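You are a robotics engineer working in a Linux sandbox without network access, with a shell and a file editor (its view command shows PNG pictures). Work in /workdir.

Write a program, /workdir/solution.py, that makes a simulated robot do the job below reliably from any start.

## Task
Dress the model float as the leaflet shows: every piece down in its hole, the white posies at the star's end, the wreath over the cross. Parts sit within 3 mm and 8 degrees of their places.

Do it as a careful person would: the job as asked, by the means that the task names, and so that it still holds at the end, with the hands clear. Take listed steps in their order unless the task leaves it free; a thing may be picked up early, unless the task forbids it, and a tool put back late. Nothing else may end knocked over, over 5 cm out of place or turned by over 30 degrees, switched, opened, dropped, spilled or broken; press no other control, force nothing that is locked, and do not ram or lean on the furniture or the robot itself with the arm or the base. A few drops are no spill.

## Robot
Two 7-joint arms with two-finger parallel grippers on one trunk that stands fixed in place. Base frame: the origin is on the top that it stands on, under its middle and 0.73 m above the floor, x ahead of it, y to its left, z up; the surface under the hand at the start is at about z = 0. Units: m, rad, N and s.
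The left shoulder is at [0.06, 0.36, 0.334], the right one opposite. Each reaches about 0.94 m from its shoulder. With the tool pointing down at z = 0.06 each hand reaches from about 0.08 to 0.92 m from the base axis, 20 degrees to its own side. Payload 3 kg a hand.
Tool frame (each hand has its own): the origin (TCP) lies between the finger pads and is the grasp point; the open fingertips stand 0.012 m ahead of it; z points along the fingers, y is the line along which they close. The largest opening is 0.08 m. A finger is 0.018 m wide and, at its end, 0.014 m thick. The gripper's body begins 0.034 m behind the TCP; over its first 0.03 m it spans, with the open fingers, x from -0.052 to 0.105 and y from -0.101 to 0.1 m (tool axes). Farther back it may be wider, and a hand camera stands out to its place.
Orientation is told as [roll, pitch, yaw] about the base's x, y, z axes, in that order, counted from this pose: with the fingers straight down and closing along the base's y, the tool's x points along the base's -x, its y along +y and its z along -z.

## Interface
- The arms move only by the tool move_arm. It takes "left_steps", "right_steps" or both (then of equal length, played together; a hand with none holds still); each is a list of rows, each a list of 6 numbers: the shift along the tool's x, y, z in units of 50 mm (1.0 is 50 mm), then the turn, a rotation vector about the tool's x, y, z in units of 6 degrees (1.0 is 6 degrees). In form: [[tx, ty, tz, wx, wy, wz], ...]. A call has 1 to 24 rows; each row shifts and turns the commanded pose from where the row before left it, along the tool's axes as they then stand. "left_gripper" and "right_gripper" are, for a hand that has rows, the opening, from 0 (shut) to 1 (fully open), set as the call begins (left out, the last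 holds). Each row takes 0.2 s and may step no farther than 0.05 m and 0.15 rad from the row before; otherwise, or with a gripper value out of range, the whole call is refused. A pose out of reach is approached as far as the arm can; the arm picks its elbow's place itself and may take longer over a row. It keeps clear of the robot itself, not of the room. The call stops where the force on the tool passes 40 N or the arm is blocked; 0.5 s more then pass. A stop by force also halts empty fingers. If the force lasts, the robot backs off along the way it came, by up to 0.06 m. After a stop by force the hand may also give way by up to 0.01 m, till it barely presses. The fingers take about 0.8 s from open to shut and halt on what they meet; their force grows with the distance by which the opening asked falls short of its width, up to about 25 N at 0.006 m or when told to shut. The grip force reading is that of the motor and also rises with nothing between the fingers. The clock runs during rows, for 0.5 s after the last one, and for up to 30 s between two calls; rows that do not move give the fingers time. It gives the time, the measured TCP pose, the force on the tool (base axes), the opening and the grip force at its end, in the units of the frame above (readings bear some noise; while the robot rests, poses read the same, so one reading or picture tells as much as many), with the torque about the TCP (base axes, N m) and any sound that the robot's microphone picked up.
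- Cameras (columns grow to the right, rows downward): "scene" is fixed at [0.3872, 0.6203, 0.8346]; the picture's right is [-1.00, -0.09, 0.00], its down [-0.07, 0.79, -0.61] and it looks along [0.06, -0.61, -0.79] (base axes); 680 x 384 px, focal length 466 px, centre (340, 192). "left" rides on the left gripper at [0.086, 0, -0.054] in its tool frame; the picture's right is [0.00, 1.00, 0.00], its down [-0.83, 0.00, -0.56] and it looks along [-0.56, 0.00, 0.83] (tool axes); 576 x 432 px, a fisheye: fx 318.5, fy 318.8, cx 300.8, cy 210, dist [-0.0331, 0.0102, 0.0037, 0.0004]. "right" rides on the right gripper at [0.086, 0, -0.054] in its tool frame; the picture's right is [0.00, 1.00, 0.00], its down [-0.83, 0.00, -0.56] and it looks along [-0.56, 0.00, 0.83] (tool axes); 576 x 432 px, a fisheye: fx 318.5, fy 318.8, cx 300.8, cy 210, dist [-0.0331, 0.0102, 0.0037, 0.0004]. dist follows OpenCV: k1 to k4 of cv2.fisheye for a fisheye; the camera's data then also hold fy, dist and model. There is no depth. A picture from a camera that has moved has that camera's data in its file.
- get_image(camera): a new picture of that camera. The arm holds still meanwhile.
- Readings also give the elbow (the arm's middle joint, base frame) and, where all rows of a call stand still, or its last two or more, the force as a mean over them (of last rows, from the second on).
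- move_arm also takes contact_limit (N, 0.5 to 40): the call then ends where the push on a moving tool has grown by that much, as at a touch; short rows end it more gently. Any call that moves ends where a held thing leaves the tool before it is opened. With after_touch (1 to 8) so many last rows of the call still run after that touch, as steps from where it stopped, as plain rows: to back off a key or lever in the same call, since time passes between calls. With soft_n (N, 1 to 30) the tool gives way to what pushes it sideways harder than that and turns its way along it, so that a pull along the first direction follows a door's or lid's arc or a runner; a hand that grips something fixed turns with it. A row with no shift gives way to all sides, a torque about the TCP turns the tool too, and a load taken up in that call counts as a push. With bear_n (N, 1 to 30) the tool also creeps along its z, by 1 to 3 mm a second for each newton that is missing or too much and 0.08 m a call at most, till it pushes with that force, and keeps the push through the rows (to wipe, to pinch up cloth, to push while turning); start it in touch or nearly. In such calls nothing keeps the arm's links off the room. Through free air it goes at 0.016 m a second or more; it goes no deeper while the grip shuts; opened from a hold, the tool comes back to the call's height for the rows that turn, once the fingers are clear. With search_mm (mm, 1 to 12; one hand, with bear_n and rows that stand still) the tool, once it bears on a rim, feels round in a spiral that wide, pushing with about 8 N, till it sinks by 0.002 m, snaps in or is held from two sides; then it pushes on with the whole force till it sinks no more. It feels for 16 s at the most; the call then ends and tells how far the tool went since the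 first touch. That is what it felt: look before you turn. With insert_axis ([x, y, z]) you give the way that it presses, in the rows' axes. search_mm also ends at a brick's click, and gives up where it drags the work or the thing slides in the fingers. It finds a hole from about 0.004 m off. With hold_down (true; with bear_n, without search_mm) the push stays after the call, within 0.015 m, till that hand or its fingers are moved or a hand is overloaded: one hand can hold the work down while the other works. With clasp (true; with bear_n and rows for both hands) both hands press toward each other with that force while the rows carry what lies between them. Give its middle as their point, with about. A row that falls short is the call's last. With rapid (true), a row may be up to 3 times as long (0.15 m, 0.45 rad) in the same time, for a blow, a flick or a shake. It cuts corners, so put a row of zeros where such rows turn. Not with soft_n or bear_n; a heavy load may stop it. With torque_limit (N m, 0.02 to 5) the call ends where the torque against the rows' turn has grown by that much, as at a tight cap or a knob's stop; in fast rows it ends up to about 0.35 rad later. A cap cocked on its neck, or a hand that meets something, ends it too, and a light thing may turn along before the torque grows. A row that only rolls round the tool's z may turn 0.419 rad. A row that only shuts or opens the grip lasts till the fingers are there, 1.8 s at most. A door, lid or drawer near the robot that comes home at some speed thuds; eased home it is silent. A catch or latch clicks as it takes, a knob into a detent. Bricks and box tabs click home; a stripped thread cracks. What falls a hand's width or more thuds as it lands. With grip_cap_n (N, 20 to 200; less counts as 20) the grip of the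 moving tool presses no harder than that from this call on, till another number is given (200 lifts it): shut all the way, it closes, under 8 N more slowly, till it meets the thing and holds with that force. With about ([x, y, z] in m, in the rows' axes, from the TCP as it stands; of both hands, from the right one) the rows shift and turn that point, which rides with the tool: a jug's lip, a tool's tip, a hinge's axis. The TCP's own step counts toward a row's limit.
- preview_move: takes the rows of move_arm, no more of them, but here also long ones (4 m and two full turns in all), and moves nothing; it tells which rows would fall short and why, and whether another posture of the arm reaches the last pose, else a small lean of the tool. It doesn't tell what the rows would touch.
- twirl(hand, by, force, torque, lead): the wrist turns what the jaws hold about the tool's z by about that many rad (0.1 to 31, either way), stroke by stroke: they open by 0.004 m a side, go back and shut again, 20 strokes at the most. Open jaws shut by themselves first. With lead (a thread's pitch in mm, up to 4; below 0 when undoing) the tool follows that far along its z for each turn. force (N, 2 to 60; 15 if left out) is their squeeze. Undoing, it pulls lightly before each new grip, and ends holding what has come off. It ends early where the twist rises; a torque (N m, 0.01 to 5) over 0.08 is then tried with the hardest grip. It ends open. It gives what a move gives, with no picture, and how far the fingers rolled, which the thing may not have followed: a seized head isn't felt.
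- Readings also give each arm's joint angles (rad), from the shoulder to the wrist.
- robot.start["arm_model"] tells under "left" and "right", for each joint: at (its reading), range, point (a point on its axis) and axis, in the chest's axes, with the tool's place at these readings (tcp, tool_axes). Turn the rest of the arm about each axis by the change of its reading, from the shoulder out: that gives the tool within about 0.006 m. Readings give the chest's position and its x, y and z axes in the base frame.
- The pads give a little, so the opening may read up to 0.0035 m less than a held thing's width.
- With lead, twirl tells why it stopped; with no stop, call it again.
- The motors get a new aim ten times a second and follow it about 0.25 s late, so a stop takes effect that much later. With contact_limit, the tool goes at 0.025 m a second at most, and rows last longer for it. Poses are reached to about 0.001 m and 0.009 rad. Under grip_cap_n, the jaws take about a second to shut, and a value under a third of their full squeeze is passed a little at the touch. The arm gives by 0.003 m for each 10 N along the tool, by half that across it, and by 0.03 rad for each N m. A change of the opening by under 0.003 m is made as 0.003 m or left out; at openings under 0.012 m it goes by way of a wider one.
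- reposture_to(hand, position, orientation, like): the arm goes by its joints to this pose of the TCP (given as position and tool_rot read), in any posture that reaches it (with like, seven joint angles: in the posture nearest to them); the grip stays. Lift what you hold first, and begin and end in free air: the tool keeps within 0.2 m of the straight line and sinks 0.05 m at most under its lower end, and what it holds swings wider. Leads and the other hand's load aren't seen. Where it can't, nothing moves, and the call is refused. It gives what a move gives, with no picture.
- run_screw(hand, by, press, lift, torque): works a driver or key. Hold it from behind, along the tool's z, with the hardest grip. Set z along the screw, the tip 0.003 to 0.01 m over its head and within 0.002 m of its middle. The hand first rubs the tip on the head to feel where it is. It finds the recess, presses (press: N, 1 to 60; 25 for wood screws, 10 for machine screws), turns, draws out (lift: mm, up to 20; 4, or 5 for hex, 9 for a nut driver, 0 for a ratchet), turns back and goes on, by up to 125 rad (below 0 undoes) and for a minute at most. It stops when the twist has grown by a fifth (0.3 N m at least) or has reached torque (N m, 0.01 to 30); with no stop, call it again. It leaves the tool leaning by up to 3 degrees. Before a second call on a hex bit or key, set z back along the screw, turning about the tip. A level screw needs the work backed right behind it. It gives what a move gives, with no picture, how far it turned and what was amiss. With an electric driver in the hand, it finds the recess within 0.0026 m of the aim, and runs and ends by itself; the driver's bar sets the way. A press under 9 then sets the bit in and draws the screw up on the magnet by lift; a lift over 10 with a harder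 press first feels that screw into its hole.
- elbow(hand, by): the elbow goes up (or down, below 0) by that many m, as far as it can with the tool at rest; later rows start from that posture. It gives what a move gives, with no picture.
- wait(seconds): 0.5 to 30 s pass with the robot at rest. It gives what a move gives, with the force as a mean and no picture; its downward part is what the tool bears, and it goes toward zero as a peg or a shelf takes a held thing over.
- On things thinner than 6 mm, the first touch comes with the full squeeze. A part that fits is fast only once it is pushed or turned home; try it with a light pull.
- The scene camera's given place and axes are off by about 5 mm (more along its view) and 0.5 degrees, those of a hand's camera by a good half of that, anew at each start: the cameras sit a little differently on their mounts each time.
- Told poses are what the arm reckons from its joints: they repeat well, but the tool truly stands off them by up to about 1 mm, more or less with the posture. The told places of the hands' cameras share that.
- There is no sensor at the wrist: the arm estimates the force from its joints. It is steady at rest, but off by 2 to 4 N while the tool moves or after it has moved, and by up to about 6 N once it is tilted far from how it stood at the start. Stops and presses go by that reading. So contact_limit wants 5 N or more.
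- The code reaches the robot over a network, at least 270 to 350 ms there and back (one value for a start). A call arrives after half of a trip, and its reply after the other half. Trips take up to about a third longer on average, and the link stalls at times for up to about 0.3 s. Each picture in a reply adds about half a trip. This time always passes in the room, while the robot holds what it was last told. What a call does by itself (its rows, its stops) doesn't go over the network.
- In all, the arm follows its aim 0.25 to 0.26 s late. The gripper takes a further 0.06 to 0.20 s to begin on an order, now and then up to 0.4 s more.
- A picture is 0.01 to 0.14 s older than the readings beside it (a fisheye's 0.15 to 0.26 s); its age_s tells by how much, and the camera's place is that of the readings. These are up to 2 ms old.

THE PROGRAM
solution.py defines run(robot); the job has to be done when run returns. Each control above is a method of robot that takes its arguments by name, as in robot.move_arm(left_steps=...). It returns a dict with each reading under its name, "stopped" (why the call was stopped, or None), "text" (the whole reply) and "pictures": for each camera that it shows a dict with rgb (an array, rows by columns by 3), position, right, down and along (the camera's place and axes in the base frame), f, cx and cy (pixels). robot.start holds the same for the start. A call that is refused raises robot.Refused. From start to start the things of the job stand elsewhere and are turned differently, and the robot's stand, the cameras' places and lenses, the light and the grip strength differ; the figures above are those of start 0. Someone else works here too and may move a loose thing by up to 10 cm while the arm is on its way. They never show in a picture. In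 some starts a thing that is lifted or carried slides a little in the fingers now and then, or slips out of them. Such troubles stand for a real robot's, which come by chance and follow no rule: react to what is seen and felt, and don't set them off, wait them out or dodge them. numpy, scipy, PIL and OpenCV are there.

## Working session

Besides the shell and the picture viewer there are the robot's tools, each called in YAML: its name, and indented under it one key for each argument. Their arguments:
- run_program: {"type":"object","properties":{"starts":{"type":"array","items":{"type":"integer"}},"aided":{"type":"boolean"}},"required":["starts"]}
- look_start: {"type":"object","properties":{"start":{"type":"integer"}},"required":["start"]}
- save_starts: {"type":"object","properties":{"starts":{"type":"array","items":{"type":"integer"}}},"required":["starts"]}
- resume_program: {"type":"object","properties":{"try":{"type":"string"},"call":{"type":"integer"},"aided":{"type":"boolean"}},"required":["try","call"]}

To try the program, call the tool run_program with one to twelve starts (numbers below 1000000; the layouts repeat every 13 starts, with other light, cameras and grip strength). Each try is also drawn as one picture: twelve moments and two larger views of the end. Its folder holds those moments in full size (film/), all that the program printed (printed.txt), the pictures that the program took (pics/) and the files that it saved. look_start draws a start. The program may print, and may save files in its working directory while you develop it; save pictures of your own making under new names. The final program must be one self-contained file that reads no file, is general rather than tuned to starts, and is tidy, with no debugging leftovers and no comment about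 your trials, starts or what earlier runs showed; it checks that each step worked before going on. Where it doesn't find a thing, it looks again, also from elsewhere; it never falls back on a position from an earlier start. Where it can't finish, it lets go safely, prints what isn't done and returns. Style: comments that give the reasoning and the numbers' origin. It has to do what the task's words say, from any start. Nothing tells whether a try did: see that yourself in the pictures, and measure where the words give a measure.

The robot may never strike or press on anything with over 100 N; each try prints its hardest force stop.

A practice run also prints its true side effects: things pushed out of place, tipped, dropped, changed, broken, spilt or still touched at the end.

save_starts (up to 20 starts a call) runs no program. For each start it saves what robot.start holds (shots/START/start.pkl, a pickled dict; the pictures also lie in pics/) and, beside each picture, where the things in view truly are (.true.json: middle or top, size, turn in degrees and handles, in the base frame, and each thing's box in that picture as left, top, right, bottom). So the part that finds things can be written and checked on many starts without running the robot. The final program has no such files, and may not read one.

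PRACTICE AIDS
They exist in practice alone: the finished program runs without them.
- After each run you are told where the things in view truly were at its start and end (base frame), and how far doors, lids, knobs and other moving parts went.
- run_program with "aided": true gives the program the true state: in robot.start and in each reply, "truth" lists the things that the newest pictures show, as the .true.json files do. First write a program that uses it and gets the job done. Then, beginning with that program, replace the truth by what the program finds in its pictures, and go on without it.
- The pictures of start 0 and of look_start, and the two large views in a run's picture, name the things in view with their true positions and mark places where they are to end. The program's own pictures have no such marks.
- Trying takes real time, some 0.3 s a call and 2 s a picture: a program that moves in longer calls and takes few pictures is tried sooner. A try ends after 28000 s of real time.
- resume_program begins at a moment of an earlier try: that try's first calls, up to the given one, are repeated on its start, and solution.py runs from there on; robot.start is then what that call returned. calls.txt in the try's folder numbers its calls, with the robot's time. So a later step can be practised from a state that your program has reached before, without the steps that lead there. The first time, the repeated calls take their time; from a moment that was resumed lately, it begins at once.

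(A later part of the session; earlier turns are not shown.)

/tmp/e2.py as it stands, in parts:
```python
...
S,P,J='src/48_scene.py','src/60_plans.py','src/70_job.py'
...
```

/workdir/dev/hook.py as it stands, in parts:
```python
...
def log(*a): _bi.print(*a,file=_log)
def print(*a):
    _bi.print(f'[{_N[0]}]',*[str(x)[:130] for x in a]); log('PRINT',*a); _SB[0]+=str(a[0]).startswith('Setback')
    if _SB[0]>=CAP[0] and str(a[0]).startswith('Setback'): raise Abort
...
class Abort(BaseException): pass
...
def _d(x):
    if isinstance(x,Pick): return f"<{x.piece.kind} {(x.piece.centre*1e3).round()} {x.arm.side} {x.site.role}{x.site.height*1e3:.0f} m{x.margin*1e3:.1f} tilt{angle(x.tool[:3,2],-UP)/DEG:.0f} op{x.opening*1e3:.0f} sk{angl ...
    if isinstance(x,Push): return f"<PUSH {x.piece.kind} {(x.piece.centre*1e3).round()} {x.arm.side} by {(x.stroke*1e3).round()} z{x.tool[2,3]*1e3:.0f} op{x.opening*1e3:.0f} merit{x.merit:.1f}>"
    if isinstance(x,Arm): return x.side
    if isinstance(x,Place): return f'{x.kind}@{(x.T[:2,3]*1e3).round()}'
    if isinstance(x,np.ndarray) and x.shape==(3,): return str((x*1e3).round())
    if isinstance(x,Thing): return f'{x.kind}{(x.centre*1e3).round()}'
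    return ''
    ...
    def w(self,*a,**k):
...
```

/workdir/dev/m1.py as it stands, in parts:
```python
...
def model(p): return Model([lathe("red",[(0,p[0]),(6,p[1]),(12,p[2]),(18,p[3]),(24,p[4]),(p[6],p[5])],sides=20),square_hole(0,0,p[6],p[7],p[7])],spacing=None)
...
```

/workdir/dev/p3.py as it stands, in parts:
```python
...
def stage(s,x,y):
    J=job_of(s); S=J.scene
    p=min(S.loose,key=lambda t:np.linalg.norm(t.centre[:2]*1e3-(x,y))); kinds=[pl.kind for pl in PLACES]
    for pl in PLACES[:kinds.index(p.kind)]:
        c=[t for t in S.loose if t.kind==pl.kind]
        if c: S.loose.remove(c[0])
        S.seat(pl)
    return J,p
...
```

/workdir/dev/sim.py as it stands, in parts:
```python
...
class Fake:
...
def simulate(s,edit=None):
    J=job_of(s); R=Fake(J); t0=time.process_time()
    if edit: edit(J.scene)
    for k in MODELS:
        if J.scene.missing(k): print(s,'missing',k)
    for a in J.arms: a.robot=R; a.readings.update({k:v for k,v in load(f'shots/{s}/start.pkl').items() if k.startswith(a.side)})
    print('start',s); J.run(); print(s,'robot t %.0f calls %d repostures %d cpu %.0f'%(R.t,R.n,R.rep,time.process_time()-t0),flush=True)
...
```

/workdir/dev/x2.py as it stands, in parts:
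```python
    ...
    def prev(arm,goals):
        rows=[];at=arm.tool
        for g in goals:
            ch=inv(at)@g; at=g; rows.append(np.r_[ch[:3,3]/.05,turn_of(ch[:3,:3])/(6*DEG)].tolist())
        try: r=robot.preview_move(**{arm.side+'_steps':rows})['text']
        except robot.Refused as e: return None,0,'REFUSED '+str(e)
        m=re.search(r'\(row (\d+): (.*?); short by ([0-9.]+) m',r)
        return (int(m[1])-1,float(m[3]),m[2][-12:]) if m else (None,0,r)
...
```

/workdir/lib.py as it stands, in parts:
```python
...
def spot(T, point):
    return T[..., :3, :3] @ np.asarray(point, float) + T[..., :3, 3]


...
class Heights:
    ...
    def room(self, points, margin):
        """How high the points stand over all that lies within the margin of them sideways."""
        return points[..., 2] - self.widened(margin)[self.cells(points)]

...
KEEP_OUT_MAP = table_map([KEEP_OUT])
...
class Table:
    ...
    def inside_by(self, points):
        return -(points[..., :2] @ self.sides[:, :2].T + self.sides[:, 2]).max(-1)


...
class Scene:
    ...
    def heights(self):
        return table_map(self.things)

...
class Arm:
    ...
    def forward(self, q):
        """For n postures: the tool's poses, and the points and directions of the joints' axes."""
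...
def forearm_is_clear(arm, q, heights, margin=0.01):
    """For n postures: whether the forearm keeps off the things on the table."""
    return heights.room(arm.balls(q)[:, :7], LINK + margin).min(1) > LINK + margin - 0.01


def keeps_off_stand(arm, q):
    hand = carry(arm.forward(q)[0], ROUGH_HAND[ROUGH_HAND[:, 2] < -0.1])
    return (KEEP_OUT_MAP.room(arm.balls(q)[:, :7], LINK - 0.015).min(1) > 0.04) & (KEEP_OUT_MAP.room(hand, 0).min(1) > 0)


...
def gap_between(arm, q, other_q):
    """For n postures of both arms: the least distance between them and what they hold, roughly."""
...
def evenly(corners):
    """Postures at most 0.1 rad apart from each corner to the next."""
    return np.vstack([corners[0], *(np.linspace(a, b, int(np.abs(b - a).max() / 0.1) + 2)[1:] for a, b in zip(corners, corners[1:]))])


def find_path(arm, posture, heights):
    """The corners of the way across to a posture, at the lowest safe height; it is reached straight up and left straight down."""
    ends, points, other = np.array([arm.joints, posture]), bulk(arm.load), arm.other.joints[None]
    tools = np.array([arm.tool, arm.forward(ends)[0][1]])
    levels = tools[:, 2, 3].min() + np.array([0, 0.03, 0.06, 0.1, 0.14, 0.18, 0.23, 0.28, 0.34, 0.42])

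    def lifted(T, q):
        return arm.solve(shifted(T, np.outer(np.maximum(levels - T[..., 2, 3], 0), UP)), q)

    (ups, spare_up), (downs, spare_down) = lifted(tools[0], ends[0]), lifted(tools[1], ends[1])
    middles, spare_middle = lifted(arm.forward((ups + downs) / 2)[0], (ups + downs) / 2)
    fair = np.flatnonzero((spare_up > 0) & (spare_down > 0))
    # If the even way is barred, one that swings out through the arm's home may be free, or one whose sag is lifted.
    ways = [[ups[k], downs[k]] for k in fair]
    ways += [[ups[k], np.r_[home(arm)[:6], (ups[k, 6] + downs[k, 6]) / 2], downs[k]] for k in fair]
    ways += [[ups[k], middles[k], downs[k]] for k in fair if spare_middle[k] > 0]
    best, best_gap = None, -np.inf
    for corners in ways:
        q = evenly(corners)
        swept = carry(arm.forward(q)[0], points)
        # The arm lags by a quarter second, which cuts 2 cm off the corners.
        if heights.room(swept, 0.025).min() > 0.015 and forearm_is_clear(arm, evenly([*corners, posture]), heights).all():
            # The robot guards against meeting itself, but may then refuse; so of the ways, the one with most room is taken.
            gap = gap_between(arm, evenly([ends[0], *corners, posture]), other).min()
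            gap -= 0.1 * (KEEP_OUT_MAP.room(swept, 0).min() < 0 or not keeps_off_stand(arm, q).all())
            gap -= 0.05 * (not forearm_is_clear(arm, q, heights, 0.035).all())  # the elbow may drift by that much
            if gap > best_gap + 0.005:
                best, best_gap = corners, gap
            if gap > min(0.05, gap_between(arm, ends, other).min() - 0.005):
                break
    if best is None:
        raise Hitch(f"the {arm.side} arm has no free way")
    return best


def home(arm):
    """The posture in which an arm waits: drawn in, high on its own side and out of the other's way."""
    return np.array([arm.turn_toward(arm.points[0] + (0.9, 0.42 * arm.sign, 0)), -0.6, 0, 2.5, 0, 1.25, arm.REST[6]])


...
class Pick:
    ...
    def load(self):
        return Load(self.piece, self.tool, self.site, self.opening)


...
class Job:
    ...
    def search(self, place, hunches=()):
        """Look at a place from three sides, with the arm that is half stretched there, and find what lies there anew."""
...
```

View /workdir/runs/021_start70/film.png

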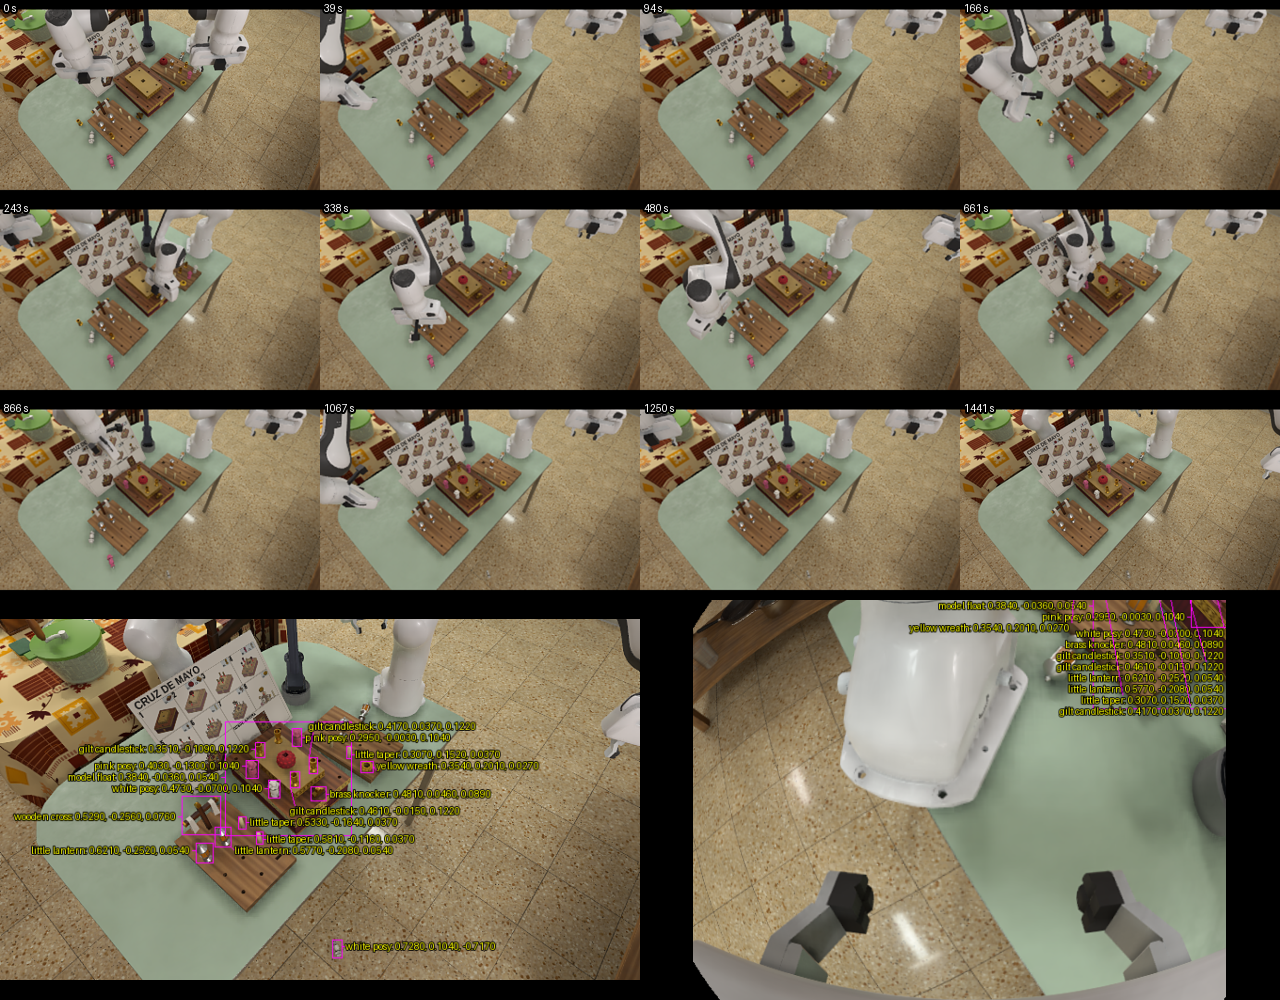

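```bash
cd /workdir && for f in runs/0{1[0-9],2[0-9]}_start*/log.txt; do grep -n -H -E 'left the tool|has slipped' $f | grep -v 'PRINT.*left the tool' | while IFS=: read a n rest; do echo "== $a:$n"; sed -n "1,${n}p" $a | grep -E '^\s+\[[0-9]+\] t|^>' | tail -5 | cut -c1-120 | sed 's/ q \[[^]]*\]//'; sed -n "${n},\$p" $a | grep -m1 'scene float' | cut -c1-330; done; done 2>/dev/null | head -120
```

```text
== runs/015_start0/log.txt:141
    [106] t217 r move n4 cont=6 [ 490.1 -474.2   35.8] F [1. 0. 2.] w18.8   
    [107] t219 r move n1 grip=0.0 [ 489.9 -474.2   35.4] F [1. 0. 2.] w12.0   
    [108] t221 r move n6 [ 490.1 -473.8   65.3] F [ 1.  2. -1.] w12.0   
> seat right knocker@[   0. -127.] 
    [111] t224 r move n24 [ 489.8 -473.5  272.1] F [ 2.  1. -1.] w0.0 stopped in 
  scene float [447. -22.] 135.7 boards 2 seated 0 missing {} odd ['pink posy[ 661. -345.   12.]', 'knocker[ 452. -398.    9.]', 'lantern[252. 103.  32.]FREE'] cpu 20
== runs/015_start0/log.txt:744
    [589] t1477 r move n10 grip=1.0 [ 552.4 -474.4  128.3] F [0. 2. 0.] w79.8   
    [592] t1482 r move n10 grip=0.76 [ 530.  -439.2   83.4] F [2. 1. 0.] w60.8   
    [594] t1486 r move n4 cont=6 [ 529.  -439.7   28.2] F [1. 1. 0.] w60.8   
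    [595] t1488 r move n1 grip=0.0 [ 529.  -439.7   28.3] F [1. 1. 0.] w52.4   
    [596] t1490 r move n6 [ 529.5 -439.6   59.1] F [2. 2. 3.] w20.2 stopped in ro
  scene float [447. -22.] 135.5 boards 2 seated 0 missing {} odd ['lantern[252. 103.  32.]FREE', 'pink posy[ 662. -345.   12.]', 'knocker[ 452. -399.    9.]', 'mound[ 533. -454.   22.]'] cpu 16
== runs/015_start0/log.txt:752
    [595] t1488 r move n1 grip=0.0 [ 529.  -439.7   28.3] F [1. 1. 0.] w52.4   
    [596] t1490 r move n6 [ 529.5 -439.6   59.1] F [2. 2. 3.] w20.2 stopped in ro
> seat right mound@[0. 0.] 
    [599] t1498 r move n24 [460.3 -30.5 289.8] F [ 3. -1. -1.] w0.0   
    [601] t1499 r move n2 [460.1 -30.7 222. ] F [ 2. -0.  0.] w0.0   
  scene float [447. -22.] 135.5 boards 2 seated 0 missing {} odd ['lantern[252. 103.  32.]FREE', 'pink posy[ 662. -345.   12.]', 'knocker[ 452. -399.    9.]', 'mound[ 533. -454.   22.]'] cpu 16
== runs/015_start0/log.txt:876
    [699] t1694 r move n17 [449.2 -32.8 222.1] F [ 1. -0. -1.] w52.6   
> lay_down right
    [702] t1703 r move n22 [ 551.1 -477.9  128.3] F [2. 1. 0.] w52.4   
> survey
    [705] t1710 r move n24 [ 424.3 -516.2  381.3] F [1. 2. 0.] w0.0 stopped in ro
  scene float [446. -22.] 135.9 boards 2 seated 0 missing {} odd ['pink posy[ 662. -345.   12.]', 'lantern[252. 103.  32.]FREE', 'knocker[ 452. -398.    9.]', 'mound[ 448. -587.   22.]FREE'] cpu 16
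== runs/015_start0/log.txt:1235
    [1041] t2449 r move n22 [ 400.3 -519.6  382.4] F [1. 1. 1.] w79.8   
    [1043] t2453 l move n12 [308.3 303.9 319.1] F [ 3.  0. -1.] w49.0   
    [1046] t2457 l move n12 [466.5  58.4 316.7] F [ 3. -0. -1.] w49.0   
    [1049] t2464 l move n22 [468.1 -15.6 316.9] F [ 1. -1. -1.] w49.0   
    [1052] t2467 l move n16 [454.3 -15.3 339. ] F [ 0.  3. -1.] w0.0 stopped in r
  scene float [446. -22.] 135.6 boards 2 seated 0 missing {} odd ['pink posy[ 661. -345.   12.]', 'knocker[ 452. -398.    9.]', 'mound[334. 116.  22.]', 'lantern[252. 103.  34.]FREE'] cpu 17
== runs/015_start0/log.txt:2924
    [2272] t4674 r move n20 grip=1.0 [458.9  29.8 298. ] F [ 1. -1. -0.] w80.1   
    [2275] t4678 r move n14 grip=1.0 [447.6 -25.4 296.1] F [ 1. -3. -1.] w80.1   
> lay_down left
> survey
    [2278] t4690 r move n18 [447.6 -25.4 295.9] F [ 1. -3. -1.] w80.1 stopped in 
  scene float [446. -22.] 135.7 boards 2 seated 7 missing {'pink posy': 1} odd ['mound[335. 116.  22.]', 'lantern[252. 103.  33.]', 'knocker[ 452. -399.    9.]'] cpu 16
== runs/015_start10/log.txt:1316
    [1154] t2624 l move n17 [457.5 -29.2 336.8] F [ 2.  2. -4.] w10.9   
    [1157] t2629 l move n16 [413.6  42.1 337. ] F [ 3.  1. -0.] w10.9   
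    [1160] t2633 l move n12 [174.2 207.4 337.1] F [ 1.  2. -1.] w10.9   
    [1163] t2638 l move n16 [227.5 169.4 338. ] F [-0.  2. -3.] w10.9   
    [1166] t2641 l move n14 [376.1 334.2 375.7] F [ 2.  0. -1.] w0.0 stopped in r
  scene float [432.  11.] 143.6 boards 2 seated 0 missing {} odd ['lantern[128. 221.  13.]', 'lantern[ 460. -163.   52.]FREE', 'pink posy[ 676. -269.   12.]', 'white posy[ 792. -168.   12.]', 'knocker[346.  96.  12.]FREE'] cpu 11
== runs/015_start10/log.txt:1529
> survey
    [1291] t2876 l move n16 [305.3 297.2 341.1] F [1. 2. 0.] w27.5   
    [1294] t2881 l move n14 [487.5  36.5 335.4] F [ 1. -0.  0.] w27.5   
    [1297] t2885 l move n14 [447.2 -37.5 338.7] F [ 2.  3. -2.] w27.5   
    [1300] t2889 l move n16 [431.2 -11.9 362.3] F [ 1.  3. -2.] w0.0 stopped in r
  scene float [432.   9.] 142.9 boards 2 seated 2 missing {} odd ['lantern[128. 221.  13.]', 'pink posy[ 675. -269.   12.]', 'lantern[ 460. -163.   51.]FREE', 'knocker[347.  96.  12.]FREE', 'white posy[595.  26.  12.]'] cpu 10
== runs/015_start10/log.txt:2139
    [1842] t3964 l move n4 [170.5 207.5 332.2] F [2. 2. 0.] w23.7   
    [1844] t3966 l move n1 [169.6 207.2 371.2] F [ 3.  4. -1.] w23.7   
> survey
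    [1847] t3973 l move n24 [323.3 112.  519.4] F [ 2.  3. -2.] w23.7   
    [1849] t3976 l move n19 [317.3 268.  653.1] F [ 3.  0. -1.] w0.0 stopped in r
  scene float [430.  12.] 144.4 boards 2 seated 3 missing {'white posy': 1} odd ['lantern[128. 221.  13.]', 'lantern[ 461. -161.   52.]FREE', 'knocker[342.  99.  17.]'] cpu 20
== runs/015_start10/log.txt:5074
    [4645] t9544 r move n24 grip=1.0 [ 417.5 -543.8  287.6] F [ 0.  0. -3.] w79.7
    [4648] t9566 r move n10 grip=0.76 [ 495.8 -494.2   80.5] F [-1. -0. -3.] w60.
    [4650] t9570 r move n4 cont=6 [ 487.8 -498.    28.3] F [ 1.  0. -2.] w60.8   
    [4651] t9572 r move n1 grip=0.0 [ 487.9 -498.    28.6] F [ 1.  0. -2.] w52.8 
    [4652] t9574 r move n5 [ 487.7 -498.2   58.2] F [ 0.  1. -2.] w37.8 stopped i
  scene float [429.  13.] 144.2 boards 2 seated 6 missing {} odd ['lantern[ 412. -560.   12.]FREE', 'knocker[341.  99.  17.]', 'white posy[ 399. -382.   55.]FREE'] cpu 16
== runs/015_start10/log.txt:5081
    [4650] t9570 r move n4 cont=6 [ 487.8 -498.    28.3] F [ 1.  0. -2.] w60.8   
    [4651] t9572 r move n1 grip=0.0 [ 487.9 -498.    28.6] F [ 1.  0. -2.] w52.8 
    [4652] t9574 r move n5 [ 487.7 -498.2   58.2] F [ 0.  1. -2.] w37.8 stopped i
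> seat right mound@[0. 0.] 
    [4655] t9581 r move n22 [427.6   2.6 224.7] F [-0. -1. -3.] w0.0   
  scene float [429.  13.] 144.2 boards 2 seated 6 missing {} odd ['lantern[ 412. -560.   12.]FREE', 'knocker[341.  99.  17.]', 'white posy[ 399. -382.   55.]FREE'] cpu 16
== runs/015_start10/log.txt:5703
    [5143] t10708 r move n4 cont=6 [ 682.6 -318.    29.3] F [2. 2. 0.] w61.1   
    [5144] t10710 r move n1 grip=0.0 [ 682.7 -318.1   29.6] F [2. 2. 0.] w54.1   
    [5145] t10712 r move n6 [ 682.5 -318.5   59.7] F [ 0.  2. -1.] w54.1   
> seat right mound@[0. 0.] 
    [5148] t10714 r move n24 [ 682.4 -318.5   68.4] F [ 0.  2. -0.] w0.0 stopped 
  scene float [428.  13.] 144.5 boards 2 seated 6 missing {} odd ['knocker[342.  99.  17.]', 'mound[ 670. -298.   22.]', 'white posy[ 430. -375.   12.]', 'lantern[ 412. -558.   13.]'] cpu 24
== runs/015_start5/log.txt:149
    [119] t247 r move n4 cont=6 [ 467.7 -482.5   26.5] F [ 1. -1. -1.] w61.0   
    [120] t248 r move n1 grip=0.0 [ 467.3 -482.4   26.6] F [ 0. -2. -0.] w53.0   
    [121] t250 r move n6 [ 467.5 -482.5   56.2] F [ 1. -2. -0.] w53.0   
> lay_down right
    [124] t255 r move n24 [ 467.8 -482.4  235.3] F [0. 0. 1.] w0.0 stopped in row
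  scene float [384. -38.] 130.8 boards 2 seated 0 missing {} odd ['white posy[ 656. -314.   12.]', 'knocker[547. -67.   9.]', 'pink posy[ 787. -205.   12.]', 'lantern[105. 229.  11.]FREE', 'mound[ 466. -627.   22.]'] cpu 17
== runs/015_start5/log.txt:194
    [167] t355 r move n18 grip=1.0 [ 461.8 -635.3  134.4] F [1. 0. 1.] w79.5   
    [170] t376 r move n6 grip=0.76 [ 480.1 -627.8   82. ] F [ 2. -0.  2.] w60.5  
    [172] t379 r move n4 cont=6 [ 472.2 -625.4   29.2] F [ 1. -1. -0.] w60.5   
    [173] t381 r move n1 grip=0.0 [ 472.1 -625.2   29.4] F [ 0. -1. -0.] w54.2   
    [174] t383 r move n6 [ 471.8 -625.3   58.7] F [-0.  0.  0.] w32.0 stopped in 
  scene float [382. -39.] 129.6 boards 2 seated 0 missing {} odd ['pink posy[ 787. -206.   12.]', 'white posy[ 656. -314.   12.]', 'knocker[547. -67.   9.]', 'lantern[105. 229.  11.]FREE'] cpu 16
== runs/015_start5/log.txt:201
    [172] t379 r move n4 cont=6 [ 472.2 -625.4   29.2] F [ 1. -1. -0.] w60.5   
    [173] t381 r move n1 grip=0.0 [ 472.1 -625.2   29.4] F [ 0. -1. -0.] w54.2   
    [174] t383 r move n6 [ 471.8 -625.3   58.7] F [-0.  0.  0.] w32.0 stopped in 
> lay_down right
    [177] t390 r move n20 [ 486.1 -542.7  126.9] F [ 0. -1.  0.] w0.0   
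  scene float [382. -39.] 129.6 boards 2 seated 0 missing {} odd ['pink posy[ 787. -206.   12.]', 'white posy[ 656. -314.   12.]', 'knocker[547. -67.   9.]', 'lantern[105. 229.  11.]FREE'] cpu 16
== runs/015_start5/log.txt:289
    [244] t534 r move n3 bear=8 sear=4 [382.8 -37.4 134.9] F [ 2. -4. 10.] w53.0 
    [246] t537 r move n6 [381.9 -37.8 163. ] F [-1. -0.  2.] w53.0   
> seat right mound@[0. 0.] 
    [248] t540 r move n8 [381.2 -46.6 222.3] F [ 2. -1. -0.] w53.0   
    [251] t546 r move n8 [384.4 -37.3 155.3] F [-1.  0. -0.] w18.0 stopped in row
  scene float [383. -38.] 130.2 boards 2 seated 0 missing {} odd ['white posy[ 656. -314.   12.]', 'pink posy[ 787. -206.   12.]', 'knocker[548. -66.   9.]', 'lantern[105. 229.  11.]FREE', 'mound[ 491. -124.   26.]FREE'] cpu 16
== runs/015_start5/log.txt:326
    [278] t591 r move n14 [ 691.8 -146.9  332.8] F [ 2. -1.  0.] w16.8   
    [281] t595 r move n10 [ 576.4 -412.8  330.8] F [ 2. -2. -1.] w16.8   
    [284] t600 r move n17 [432.7  -6.5 334.8] F [ 2.  0. -1.] w16.8   
    [287] t606 r move n20 [462.1  25.  331.7] F [ 3. -2. -0.] w16.8   
    [290] t611 r move n14 [444.3 -38.3 332.7] F [-0. -2. -1.] w0.0 stopped in row
  scene float [383. -38.] 130.2 boards 2 seated 0 missing {} odd ['white posy[ 656. -314.   12.]', 'pink posy[ 787. -206.   12.]', 'knocker[548. -66.   9.]', 'lantern[105. 229.  11.]FREE', 'mound[ 491. -124.   26.]FREE'] cpu 16
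== runs/015_start5/log.txt:399
```

```bash
cd /workdir && cat src/45_clearance.py && sed -n 60,278p src/48_scene.py | grep -n -A14 -E "def (safe_heights|heights)\b" && sed -n 138,152p src/47_finding.py
```

```text
# ---------------------------------------------------------------- keeping clear

class Heights:
    """The height of everything over a square of the table.

    A hand that is clear of it can come straight down, and go straight up again.
    """

    def __init__(self, things, middle, half, cell):
        self.corner, self.cell, self.grown = np.asarray(middle[:2]) - half, cell, {}
        self.map = np.zeros((int(2 * half / cell),) * 2, np.float32)
        for thing in things:
            corners = (carry(thing.T, thing.model.corners)[:, :2] - self.corner) / cell
            low, high = (np.clip(v, 0, len(self.map)).astype(int) for v in (corners.min(0), corners.max(0) + 2))
            cells = np.mgrid[low[0]:high[0], low[1]:high[1]].reshape(2, -1).T
            for part in np.array_split(cells, 1 + len(cells) * len(thing.model.planes) // 1000000):
                at = tuple(part.T)
                self.map[at] = np.maximum(self.map[at], thing.model.tops(thing.T, self.corner + part * cell))

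    def widened(self, margin):
        """The map with everything grown sideways by the margin, or shrunk if that is below 0."""
        reach = int(round(margin / self.cell))
        if reach not in self.grown:
            x, y = np.mgrid[-abs(reach):abs(reach) + 1, -abs(reach):abs(reach) + 1]
            disc = (np.hypot(x, y) <= abs(reach) + 0.3).astype(np.uint8)
            self.grown[reach] = (cv2.dilate if reach > 0 else cv2.erode)(self.map, disc)
        return self.grown[reach]

    def at_least(self, heights):
        higher = copy.copy(self)
        higher.map, higher.grown = np.maximum(self.map, heights), {}
        return higher

    def along(self, way):
        """The map of the highest thing that is passed on this way from each place."""
        x, y = np.round(way[:2] / self.cell).astype(int).tolist()
        reach = max(abs(x), abs(y))
        line = cv2.line(np.zeros((2 * reach + 1,) * 2, np.uint8), (reach, reach), (reach + y, reach + x), 1)
        return self.at_least(cv2.dilate(self.map, line))

    def cells(self, points):
        cells = np.clip((points[..., :2] - self.corner) / self.cell + 0.5, 0, len(self.map) - 1).astype(np.int32)
        return cells[..., 0], cells[..., 1]

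    def room(self, points, margin):
        """How high the points stand over all that lies within the margin of them sideways."""
        return points[..., 2] - self.widened(margin)[self.cells(points)]

    def apart(self, points, height):
        """How far the points lie, sideways, from all that reaches this height."""
        return cv2.distanceTransform((self.map < height).astype(np.uint8), cv2.DIST_L2, 5)[self.cells(points)] * self.cell


def table_map(things):
    """A coarse map of all that the arms can reach. The robot itself keeps off its stand."""
    return Heights([thing for thing in things if thing.kind != "stand"], (0.3, 0), 0.8, 5 * MM)


def spot_map(things, middle):
    """A fine map, wide enough for a leaning hand."""
    return Heights([KEEP_OUT, *things], middle, 0.24, MM)


def spread_over(solid, spacing):
    """Points on a convex solid's edges and faces, about `spacing` mm apart."""
    hull, points = ConvexHull(solid[1]), []
    for a, b, c in hull.points[hull.simplices]:
        n = int(max(np.linalg.norm(b - a), np.linalg.norm(c - a), np.linalg.norm(c - b)) / spacing * 2) + 1
        i, j = np.triu_indices(n + 1)
        points.append(a + np.outer(i, b - a) / n + np.outer(n - j, c - a) / n)
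    points = np.vstack(points)
    points = points[np.argsort(-np.linalg.norm(points - hull.points.mean(0), axis=1))]
    return points[np.unique(np.floor(points / spacing + 0.5), axis=0, return_index=True)[1]] * MM


# Points on the hand: close together near the fingertips, wider apart farther back.
FINGER = np.vstack([spread_over(solid, 3) for solid in gripper_solids(0)[3:6]])
BODY = np.vstack([spread_over(solid, spacing) for solid, spacing in zip(gripper_solids(0)[6:], (6, 5, 6, 5, 16, 25))])
BODY = BODY[(BODY[:, 2] > -70 * MM) | (np.arange(len(BODY)) % 3 == 0)]
ROUGH_HAND = np.vstack([spread_over(solid, 22) for solid in gripper_solids(OPEN)])
OPEN_HAND = Model(gripper_solids(OPEN), spacing=None)
# The robot's own guard lets no hand into this space round its stand, as preview_move tells.
KEEP_OUT = Thing("guard", Model(STAND_SOLIDS + [lathe("robot", [(0, r), (top, r)], (60, y), 24)
                                                for y in (-360, 360) for r, top in ((104, 153), (68, 390))], spacing=None), np.eye(4))
KEEP_OUT_MAP = table_map([KEEP_OUT])
TALLEST = 0.27  # the leaflet and the cross on the float are 0.263 m high
UNSEEN = table_map([]).at_least(TALLEST)
MARGINS = np.array([1, 2, 3, 4.5, 6, 9]) * MM


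def fingers(opening, every=1):
    """Points on both fingers, for one opening or for each of several."""
    side = FINGER[::every] + np.multiply.outer(opening, (0, 0.5, 0))[..., None, :]
    return np.concatenate([side, side * (1, -1, 1)], -2)


def clearance(heights, tools, openings):
    """For each tool pose, the widest of MARGINS that the hand keeps from everything, or 0.

    Fingertips may come within a millimetre of what is under them: heights are the best known sizes.
    """
    kept, openings = np.zeros(len(tools)), np.broadcast_to(openings, len(tools))
    alive = np.flatnonzero(heights.room(carry(tools, BODY[::9]), MARGINS[0]).min(1) > 0)
    for part in np.array_split(alive, 1 + len(alive) // 100):
        body, tips = (carry(tools[part], points).astype(np.float32) for points in (BODY, fingers(openings[part])))
        for margin in MARGINS:
            clear = heights.room(body, margin).min(1) > min(margin, 6 * MM)
            clear &= heights.room(tips, margin).min(1) > MM
            part, body, tips = part[clear], body[clear], tips[clear]
            kept[part] = margin
    return kept


def leaning(numbers):
    """The hand's axes from the first three numbers of each row: its lean about x and y, and its heading."""
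    return rot(numbers[:, :3] * (1, 1, 0)) @ rot(numbers[:, :3] * UP) @ FINGERS_DOWN


def best_of(merit_of, low, high, count=40):
    """Rows of numbers within the bounds, and their merits: the best of many random ones, each bettered in ever smaller steps."""
    low, high = np.array(low), np.array(high)
    rows = RANDOM.uniform(low, high, (2400, len(low)))
    rows = rows[np.argsort(-np.concatenate([merit_of(part) for part in np.array_split(rows, 6)]))[:count]]
    for spread in 0.09 * 0.78 ** np.arange(10):
        change = RANDOM.normal(size=(10, *rows.shape)) * spread * np.minimum(high - low, 2)
        change[0] = 0
        tries = np.clip(rows + change, low, high)
        merits = merit_of(tries.reshape(-1, len(low))).reshape(10, -1)
        rows = tries[merits.argmax(0), np.arange(count)]
    return rows, merits.max(0)
30:    def heights(self):
31-        return table_map(self.things)
32-
33:    def safe_heights(self):
34-        """The heights that hold even if the float or a piece has been moved by 10 cm since it was seen."""
35-        return self.heights().at_least(table_map(self.but(self.leaflet)).widened(0.1))
36-
37-    def missing(self, kind):
38-        known = self.things + [arm.load for arm in self.arms if arm.load]
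39-        return sum(place.kind == kind for place in PLACES) - sum(thing.kind == kind for thing in known)
40-
41-    def lacks(self):
42-        return any(self.missing(kind) > 0 for kind in MODELS)
43-
44-    def goal(self, place):
45-        return self.float.T @ place.T
46-
47-    def piece_at(self, place):
    """The table top's outline: the convex hull of the largest patch that has its colour in the views."""

    def __init__(self, backdrops):
        cells = np.moveaxis(np.mgrid[-0.3:1.1:0.01, -0.9:0.9:0.01, 0:1], 0, -1)[:, :, 0]
        gain = sum(b.gain_at(cells.reshape(-1, 3), MATERIAL["table"], MM)[0] for b in backdrops)
        green = cv2.morphologyEx((gain.reshape(cells.shape[:2]) > 1).astype(np.uint8), cv2.MORPH_OPEN, np.ones((2, 2)))
        green[(np.abs(cells[..., 0] - 0.04) < 0.09) & (np.abs(cells[..., 1]) < 0.43)] = 1  # the robot stands on it, however bright it shows
        _, patches, sizes, _ = cv2.connectedComponentsWithStats(cv2.dilate(green, np.ones((9, 9))))
        largest = (patches == 1 + sizes[1:, cv2.CC_STAT_AREA].argmax()) & (green > 0)
        self.sides = ConvexHull(cells[largest][:, :2]).equations

    def inside_by(self, points):
        return -(points[..., :2] @ self.sides[:, :2].T + self.sides[:, 2]).max(-1)
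```

```bash
cd /workdir && export OMP_NUM_THREADS=1 && cat > dev/slips.py <<'E'
from dev.util import *
import re,sys
TAB=load('dev/scene0.pkl')[0]
num=lambda s:np.array([float(x) for x in re.findall(r'-?\d+\.?\d*',s)])
for f in sorted(glob.glob('runs/01[5-9]_start*/log.txt')+glob.glob('runs/02*_start*/log.txt')):
    L=open(f).read().split('\n'); kind='?'; last={}; stage=''
    for i,l in enumerate(L):
        if m:=re.match(r'\s+load (\D+) \[',l): kind=m[1]
        if l.startswith('> '): stage=l[2:].split()[0]
        m=re.match(r'\s+\[(\d+)\] t(\d+) ([lr]) (\w+) n(\d+)[^\[]*\[([^\]]*)\].* w(\d+\.\d)(.*)',l)
        if not m: continue
        p=num(m[6]); prev=last.get(m[3]); last[m[3]]=(p,float(m[7]))
        if 'left the tool' in m[8] and not(kind=='mound' and '015' in f):
            end=next((x for x in L[i:] if 'scene float' in x),'')
            odd=re.findall(kind+r'\[([^\]]*)\]',end); miss=re.search(r'missing (\{.*?\})',end)
            print(f[5:-8],kind[:7],stage[:6],m[4],'from',prev[0].round(),'stop',p.round(),'in %.0f'%(TAB.inside_by(p/1e3)*1e3),'->',[(num(o)[:2].tolist(),round(float(np.linalg.norm(num(o)[:2]-p[:2])))) for o in odd],miss and miss[1])
E
python -m dev.slips | cut -c1-220
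```

```text
015_start0 knocker seat move from [ 490. -474.   65.] stop [ 490. -474.  272.] in 217 -> [([452.0, -398.0], 84)] {}
015_start0 pink po survey move from [448. -25. 296.] stop [448. -25. 296.] in 236 -> [] {'pink posy': 1}
015_start10 knocker survey move from [228. 169. 338.] stop [376. 334. 376.] in 30 -> [([346.0, 96.0], 240)] {}
015_start10 white p survey move from [447. -38. 339.] stop [431. -12. 362.] in 238 -> [([595.0, 26.0], 168)] {}
015_start10 white p survey move from [323. 112. 519.] stop [317. 268. 653.] in 118 -> [] {'white posy': 1}
016_start0 knocker seat move from [630. -65.  74.] stop [596. -12. 181.] in 121 -> [] {}
017_start21 mound seat repo from [ 51. 172. 165.] stop [407. -56. 232.] in 286 -> [([330.0, 27.0], 113)] {}
017_start21 candles take move from [266. 201.  52.] stop [265. 200.  81.] in 203 -> [] {}
018_start24 candles hand_o repo from [ 391. -515.  388.] stop [557. -40. 248.] in 169 -> [] {'candlestick': 1}
018_start24 lantern seat move from [ 577. -204.  100.] stop [ 577. -204.  201.] in 272 -> [] {'candlestick': 1}
018_start25 mound take move from [749. -90.  15.] stop [749. -90.  39.] in 70 -> [] {}
018_start25 lantern lay_do move from [ 619. -257.  105.] stop [ 618. -257.  178.] in 280 -> [([119.0, 205.0], 679)] {}
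018_start25 taper hand_o repo from [ 542. -442.  274.] stop [ 554. -379.  253.] in 238 -> [([554.0, -354.0], 25)] {}
018_start35 knocker seat move from [629. -68.  73.] stop [630. -68. 133.] in 137 -> [] {}
018_start35 mound take move from [630. -68.  43.] stop [631. -68.  73.] in 137 -> [] {}
019_start56 taper seat move from [ 582. -117.   84.] stop [ 582. -117.  176.] in 207 -> [] {}
019_start56 taper take move from [308. 128.  54.] stop [308. 127.  84.] in 225 -> [] {}
020_start63 mound seat repo from [157.  78. 212.] stop [ 413. -123.  290.] in 329 -> [([460.0, -156.0], 57)] {}
021_start70 candles take move from [ 668. -204.   52.] stop [ 668. -203.   81.] in 207 -> [] {}
021_start70 white p seat repo from [264. 288. 195.] stop [524.  -3. 293.] in 166 -> [([657.0, -312.0], 337)] {'white posy': 1}
021_start77 lantern seat move from [ 577. -211.  106.] stop [ 576. -212.  160.] in 278 -> [([120.0, 204.0], 617)] {}
```

```bash
cd /workdir && export OMP_NUM_THREADS=1 && cat dev/sim.py
```

```text
# kinematic fake robot on the saved scenes: python -m dev.sim starts
from dev.f3 import *
import lib
class Fake:
    class Refused(Exception): pass
    def __init__(s,J): s.J=J; s.A={a.side:a for a in J.arms}; s.t=0; s.n=0; s.gap=9; s.next=0; s.room=9; s.rep=0
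    def roll(s,k):
        side='left' if 'left_steps' in k else 'right'; a=s.A[side]; T=a.tool; q=a.joints; Q=[]; ok=True
        rows=k[side+'_steps']; assert 1<=len(rows)<=24
        for r in rows:
            r=np.array(r); assert np.linalg.norm(r[:3])<=1.0001 and np.linalg.norm(r[3:])*6*DEG<=.15
            T=T@pose(r[:3]*.05,rot(r[3:]*6*DEG)); q,sp=a.solve(T[None],q); q=q[0]; Q.append(q); ok&=sp[0]>=0
        return a,T,np.array(Q),ok
    def preview_move(s,**k): s.t+=.35; return {'text':'ok' if s.roll(k)[3] else 'short by'}
    def done(s,a,T,Q):
        g=gap_between(a,Q,a.other.joints[None]).min()
        if not s.handing and g<.01: print('   GAP %.3f'%g,a.side,(T[:3,3]*1e3).round())
        put(a,T,Q[-1]); s.n+=1; return {'stopped':None,'t':s.t}
    handing=False
    def move_arm(s,**k):
        a,T,Q,ok=s.roll(k); s.t+=.85+.2*len(Q)*(2 if 'contact_limit' in k else 1)
        if not ok: print('   SHORT')
        g=k.get(a.side+'_gripper')
        if g is not None: a.readings[a.side+'_width']=g*OPEN if g>0 else s.next
        return s.done(a,T,Q)
    def reposture_to(s,hand,position,like,orientation):
        a=s.A[hand]; T=pose(position,Rotation.from_euler('xyz',orientation).as_matrix()@FINGERS_DOWN); s.t+=1+1.55*np.abs(a.joints-like).max(); s.rep+=1
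        return s.done(a,T,np.linspace(a.joints,like,20))
class V:
    def __init__(s): s.robot_parts=[]
class F:
    def __init__(s,model,T,views,slack,frame=None,others=(),spreads=()):
        s.T=T; s.support=s.weakest=.8; s.count=100
        if slack is FIRM: s.T=frame@pose(RANDOM.normal(size=3)*(.7*MM,.4*MM,0))@inv(frame)@T
        elif model.radius<.1 and slack is not SETTLED: s.T=shifted(T,RANDOM.normal(size=3)*(.3*MM,.3*MM,0))
lib.Fit=F
def look(a): a.robot.t+=1.2; return V()
Arm.look=look
def survey(J):
    for arm in J.arms:
        for x,y,h,l in SWEEP[arm.side]:
            try: J.look_at(arm,(x,y,0),h*DEG,l,.39,UNSEEN)
            except Hitch as e: print('   survey',e)
    for arm in J.arms[::-1]:
        if not arm.calibrated: J.tune(arm,[])
    J.sure=True
Job.survey=survey; lib.calibrate=lambda *a:None; lib.Backdrop=lambda *a:None
def find_pieces(S,b,guesses=()):
    for p in guesses:
        if p.slack is not FREE: S.loose.append(p); continue
        P=p.T; R=min(p.model.rests[1:],key=lambda R:abs(R[2,2]-P[2,2])); R=flat_pose(0,0,0,np.arctan2(P[1,2],P[0,2])-np.arctan2(R[1,2],R[0,2]))@R
        c=p.centre*(1,1,0); S.loose.append(Thing(p.kind,p.model,shifted(R,c+UP*S.level(c)))); print('   MOVED',p.kind,(c*1e3).round(),'tilt %.0f'%(angle(R[:3,2],UP)/DEG))
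Scene.find_pieces=find_pieces; Scene.shows=lambda *a:True
_cr=Job.choose_rescue
def cr(J,places):
    m=_cr(J,places)
    if m: print('   RESCUE',type(m).__name__,m.piece.kind,(m.piece.centre*1e3).round(),desc(m) if isinstance(m,Pick) else '','in hole' if J.scene.holder_of(m.piece) else '')
    return m
Job.choose_rescue=cr
_c=Job.close_on
def c(J,arm,piece,site,op,**k): arm.robot.next=site.width; _c(J,arm,piece,site,op,**k); arm.robot.next=0
Job.close_on=c
_h=Job.hand_over
def h(J,g,*a): g.robot.handing=True; print('   handover',g.load.kind,g.side); _h(J,g,*a); g.robot.handing=False
Job.hand_over=h
_hv=Job.hover
def hv(J,m,ch):
    try: return _hv(J,m,ch)
    except Hitch: print('   hover failed',desc(m) if isinstance(m,Pick) else 'push',(m.piece.centre*1e3).round()); raise
Job.hover=hv
def simulate(s,edit=None):
    J=job_of(s); R=Fake(J); t0=time.process_time()
    if edit: edit(J.scene)
    for k in MODELS:
        if J.scene.missing(k): print(s,'missing',k)
    for a in J.arms: a.robot=R; a.readings.update({k:v for k,v in load(f'shots/{s}/start.pkl').items() if k.startswith(a.side)})
    print('start',s); J.run(); print(s,'robot t %.0f calls %d repostures %d cpu %.0f'%(R.t,R.n,R.rep,time.process_time()-t0),flush=True)
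if __name__=='__main__':
    for s in list(map(int,sys.argv[1:])) or STARTS: simulate(s)
```

```bash
cd /workdir && export OMP_NUM_THREADS=1 OPENBLAS_NUM_THREADS=1 && cat > dev/carry.py <<'E'
from dev.sim import *
import dev.sim as sim, sys, pickle
P=[]; _d=Fake.done
def done(s,a,T,Q):
    if a.load:
        f=sys._getframe(); names=[]
        while f: names.append(f.f_code.co_name); f=f.f_back
        st=next((n for n in names if n in('take','seat','hand_over','lay_down','survey')),'?')+('-look' if 'look_at' in names else '')
        W=a.forward(np.vstack([a.joints,Q]))[0]
        P.append((st,a.load.kind,spot(W@a.load.T,a.load.model.centre),s.t,s.J.scene.table))
    return _d(s,a,T,Q)
Fake.done=done
if __name__=='__main__':
    for s in map(int,sys.argv[2:]): simulate(s)
    pickle.dump(P,open(sys.argv[1],'wb'))
E
cat > dev/carry2.py <<'E'
from dev.util import *
import sys,collections
P=load(sys.argv[1]); im=np.full((900,1200,3),255,np.uint8); px=lambda p:(int(600-p[1]*900),int(820-p[0]*900))
TAB=P[0][4]; g=np.moveaxis(np.mgrid[-.1:.95:.004,-.7:.7:.004],0,-1).reshape(-1,2)
for p in g[TAB.inside_by(g)>0]: cv2.circle(im,px(p),2,(225,240,225),-1)
S=collections.defaultdict(lambda:np.zeros(5))
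for st,kind,W,t,T in P:
    for a,b in zip(W,W[1:]):
        z=b[2]; cv2.line(im,px(a),px(b),(int(np.clip(255-(z-.1)*1200,0,255)),0,int(np.clip((z-.1)*1200,0,255))),1,cv2.LINE_AA)
        d=np.linalg.norm(b-a); i=T.inside_by(b); S[st]+=d*np.array([1,z,i<.15,i<.07,np.clip((.04+.9*z-i)/(.04+.9*z),0,1)])
for k,v in S.items(): print('%-14s len %.1f mean z %.3f  <15cm %.2f  <7cm %.2f risk %.2f'%(k,v[0],v[1]/v[0],*v[2:]))
print('total',sum(S.values())[[0,2,3,4]])
cv2.imwrite('pics/a.png',im)
E
python -m dev.carry /tmp/c0.pkl 5 2 > /dev/null; python -m dev.carry2 /tmp/c0.pkl
```

```text
take           len 1.2 mean z 0.052  <15cm 0.18  <7cm 0.03 risk 0.01
hand_over      len 7.7 mean z 0.246  <15cm 1.54  <7cm 0.70 risk 1.75
seat-look      len 27.9 mean z 0.248  <15cm 2.85  <7cm 0.36 risk 4.04
seat           len 4.1 mean z 0.171  <15cm 0.14  <7cm 0.00 risk 0.09
total [40.81  4.71  1.1   5.89]
```

View /workdir/pics/a.png

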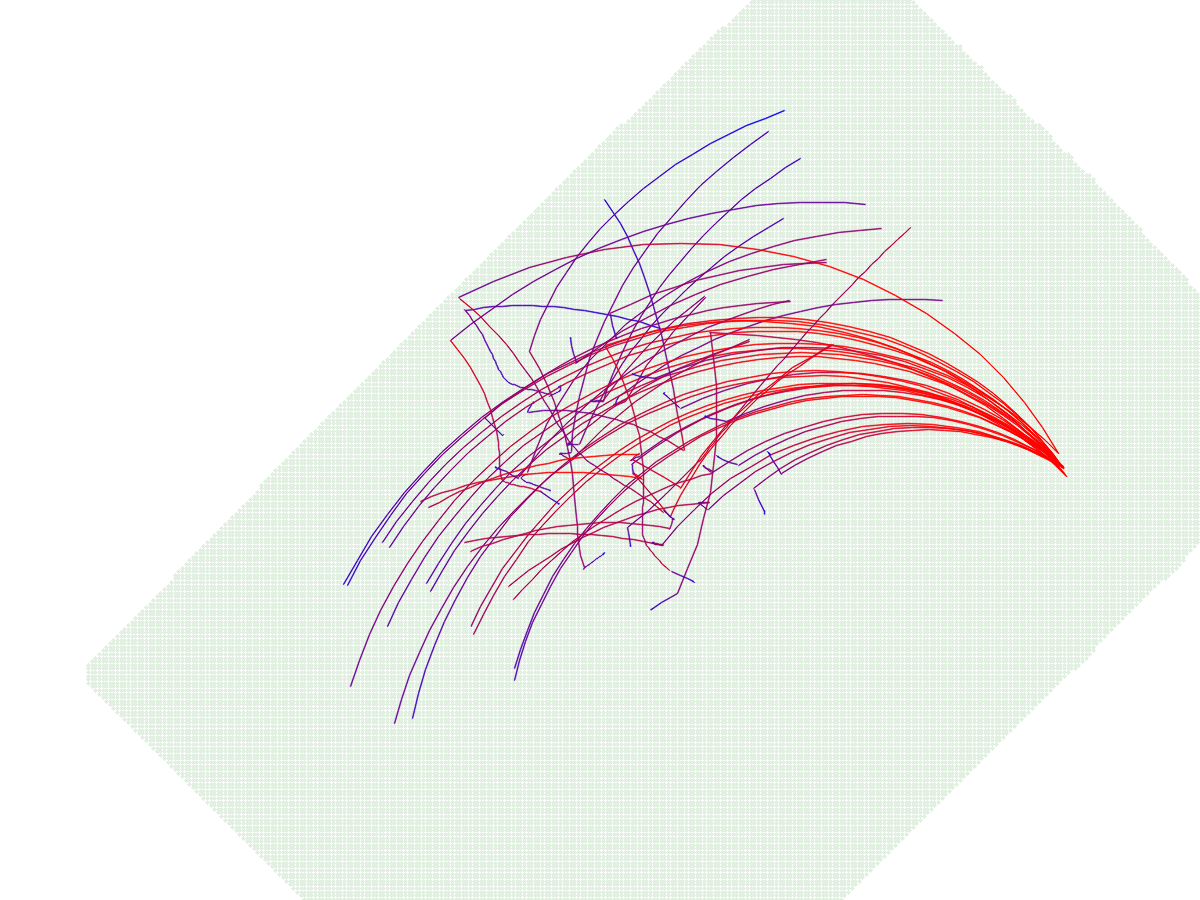

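```bash
cd /workdir && for f in runs/0{19,20,21}_start*/log.txt; do echo -n "${f:5:11}:$(grep -E ' repo n0 \[ ?3[89][0-9]\.?[0-9]? +-?51[0-9]\.?[0-9]? +3[89]' $f | grep -v -E 'w(79|80|0)\.' | grep -E -c 'w(1[01]|1[67]|2[2-8]|5[23]|3[89]|4[01])\.') "; done; echo; export OMP_NUM_THREADS=1; cat > /tmp/why.py <<'E'
from dev.sim import *
import lib,sys
src=open('lib.py').read(); i=src.index('def find_path'); j=src.index('def home(')
code=src[i:j].replace("    for corners in ways:\n","    notes=[]\n    for corners in ways:\n").replace("        # The arm lags by","        notes.append([len(corners),round(heights.room(swept,.025).min(),3),int(forearm_is_clear(arm,evenly([*corners,posture]),heights).all())])\n        # The arm lags by").replace("            if gap > best_gap + 0.005:","            notes[-1]+=[round(gap,2),int(KEEP_OUT_MAP.room(swept,0).min()>=0),int(keeps_off_stand(arm,q).all()),int(forearm_is_clear(arm,q,heights,.035).all())]\n            if gap > best_gap + 0.005:").replace("    return best","    if arm.load and len(best)>2: print(arm.side,arm.load.kind,(tools[:,:3,3]*1e3).round().tolist(),'ends %.2f'%gap_between(arm,ends,other).min(),*[' '.join(map(lambda x:'%g'%x,n))+' |' for n in notes[:12:2]])\n    return best")
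exec(code,lib.__dict__)
simulate(5)
E
python -c "exec(open('/tmp/why.py').read())" | cut -c1-330
```

```text
019_start52:6 019_start53:6 019_start54:11 019_start55:7 019_start56:4 019_start57:6 020_start58:6 020_start59:5 020_start60:14 020_start61:19 020_start62:12 020_start63:9 020_start64:11 021_start67:11 021_start70:4 021_start71:6 021_start73:12 021_start74:5 021_start75:12 021_start77:8 
start 5
   RESCUE Pick knocker [547. -67.   9.] r foot-2 m2.0 tilt21 pitch118 
   hover failed r foot-2 m2.0 tilt21 pitch118 [547. -66.   9.]
Setback: seen from near by, the knocker can't be got at.
   RESCUE Pick knocker [547. -66.   9.] r foot-2 m2.0 tilt21 pitch118 
   handover knocker right
   handover pink posy right
   handover lantern right
The float is dressed.
5 robot t 1071 calls 376 repostures 109 cpu 111
```

```bash
cd /workdir && export OMP_NUM_THREADS=1; python - <<'E'
from dev.util import *
P=load('/tmp/c0.pkl')
print([(st,k[:5],round(t)) for st,k,W,t,T in P if W[-1][1]<-.48])
E
sed -i 's/simulate(5)/simulate(2)/' /tmp/why.py; python -c "exec(open('/tmp/why.py').read())" | cut -c1-330
```

```text
[('seat-look', 'mound', 187), ('seat-look', 'candl', 308), ('seat-look', 'candl', 355), ('seat-look', 'pink ', 402), ('seat-look', 'white', 449), ('seat-look', 'lante', 692), ('hand_over', 'lante', 762), ('seat-look', 'mound', 121), ('seat-look', 'candl', 308), ('hand_over', 'candl', 355), ('seat-look', 'pink ', 431), ('seat-look', 'white', 478), ('seat-look', 'lante', 740), ('hand_over', 'lante', 811)]
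start 2
   handover knocker right
   handover candlestick right
   handover white posy right
   handover pink posy right
   handover lantern right
The float is dressed.
2 robot t 1137 calls 403 repostures 130 cpu 113
```

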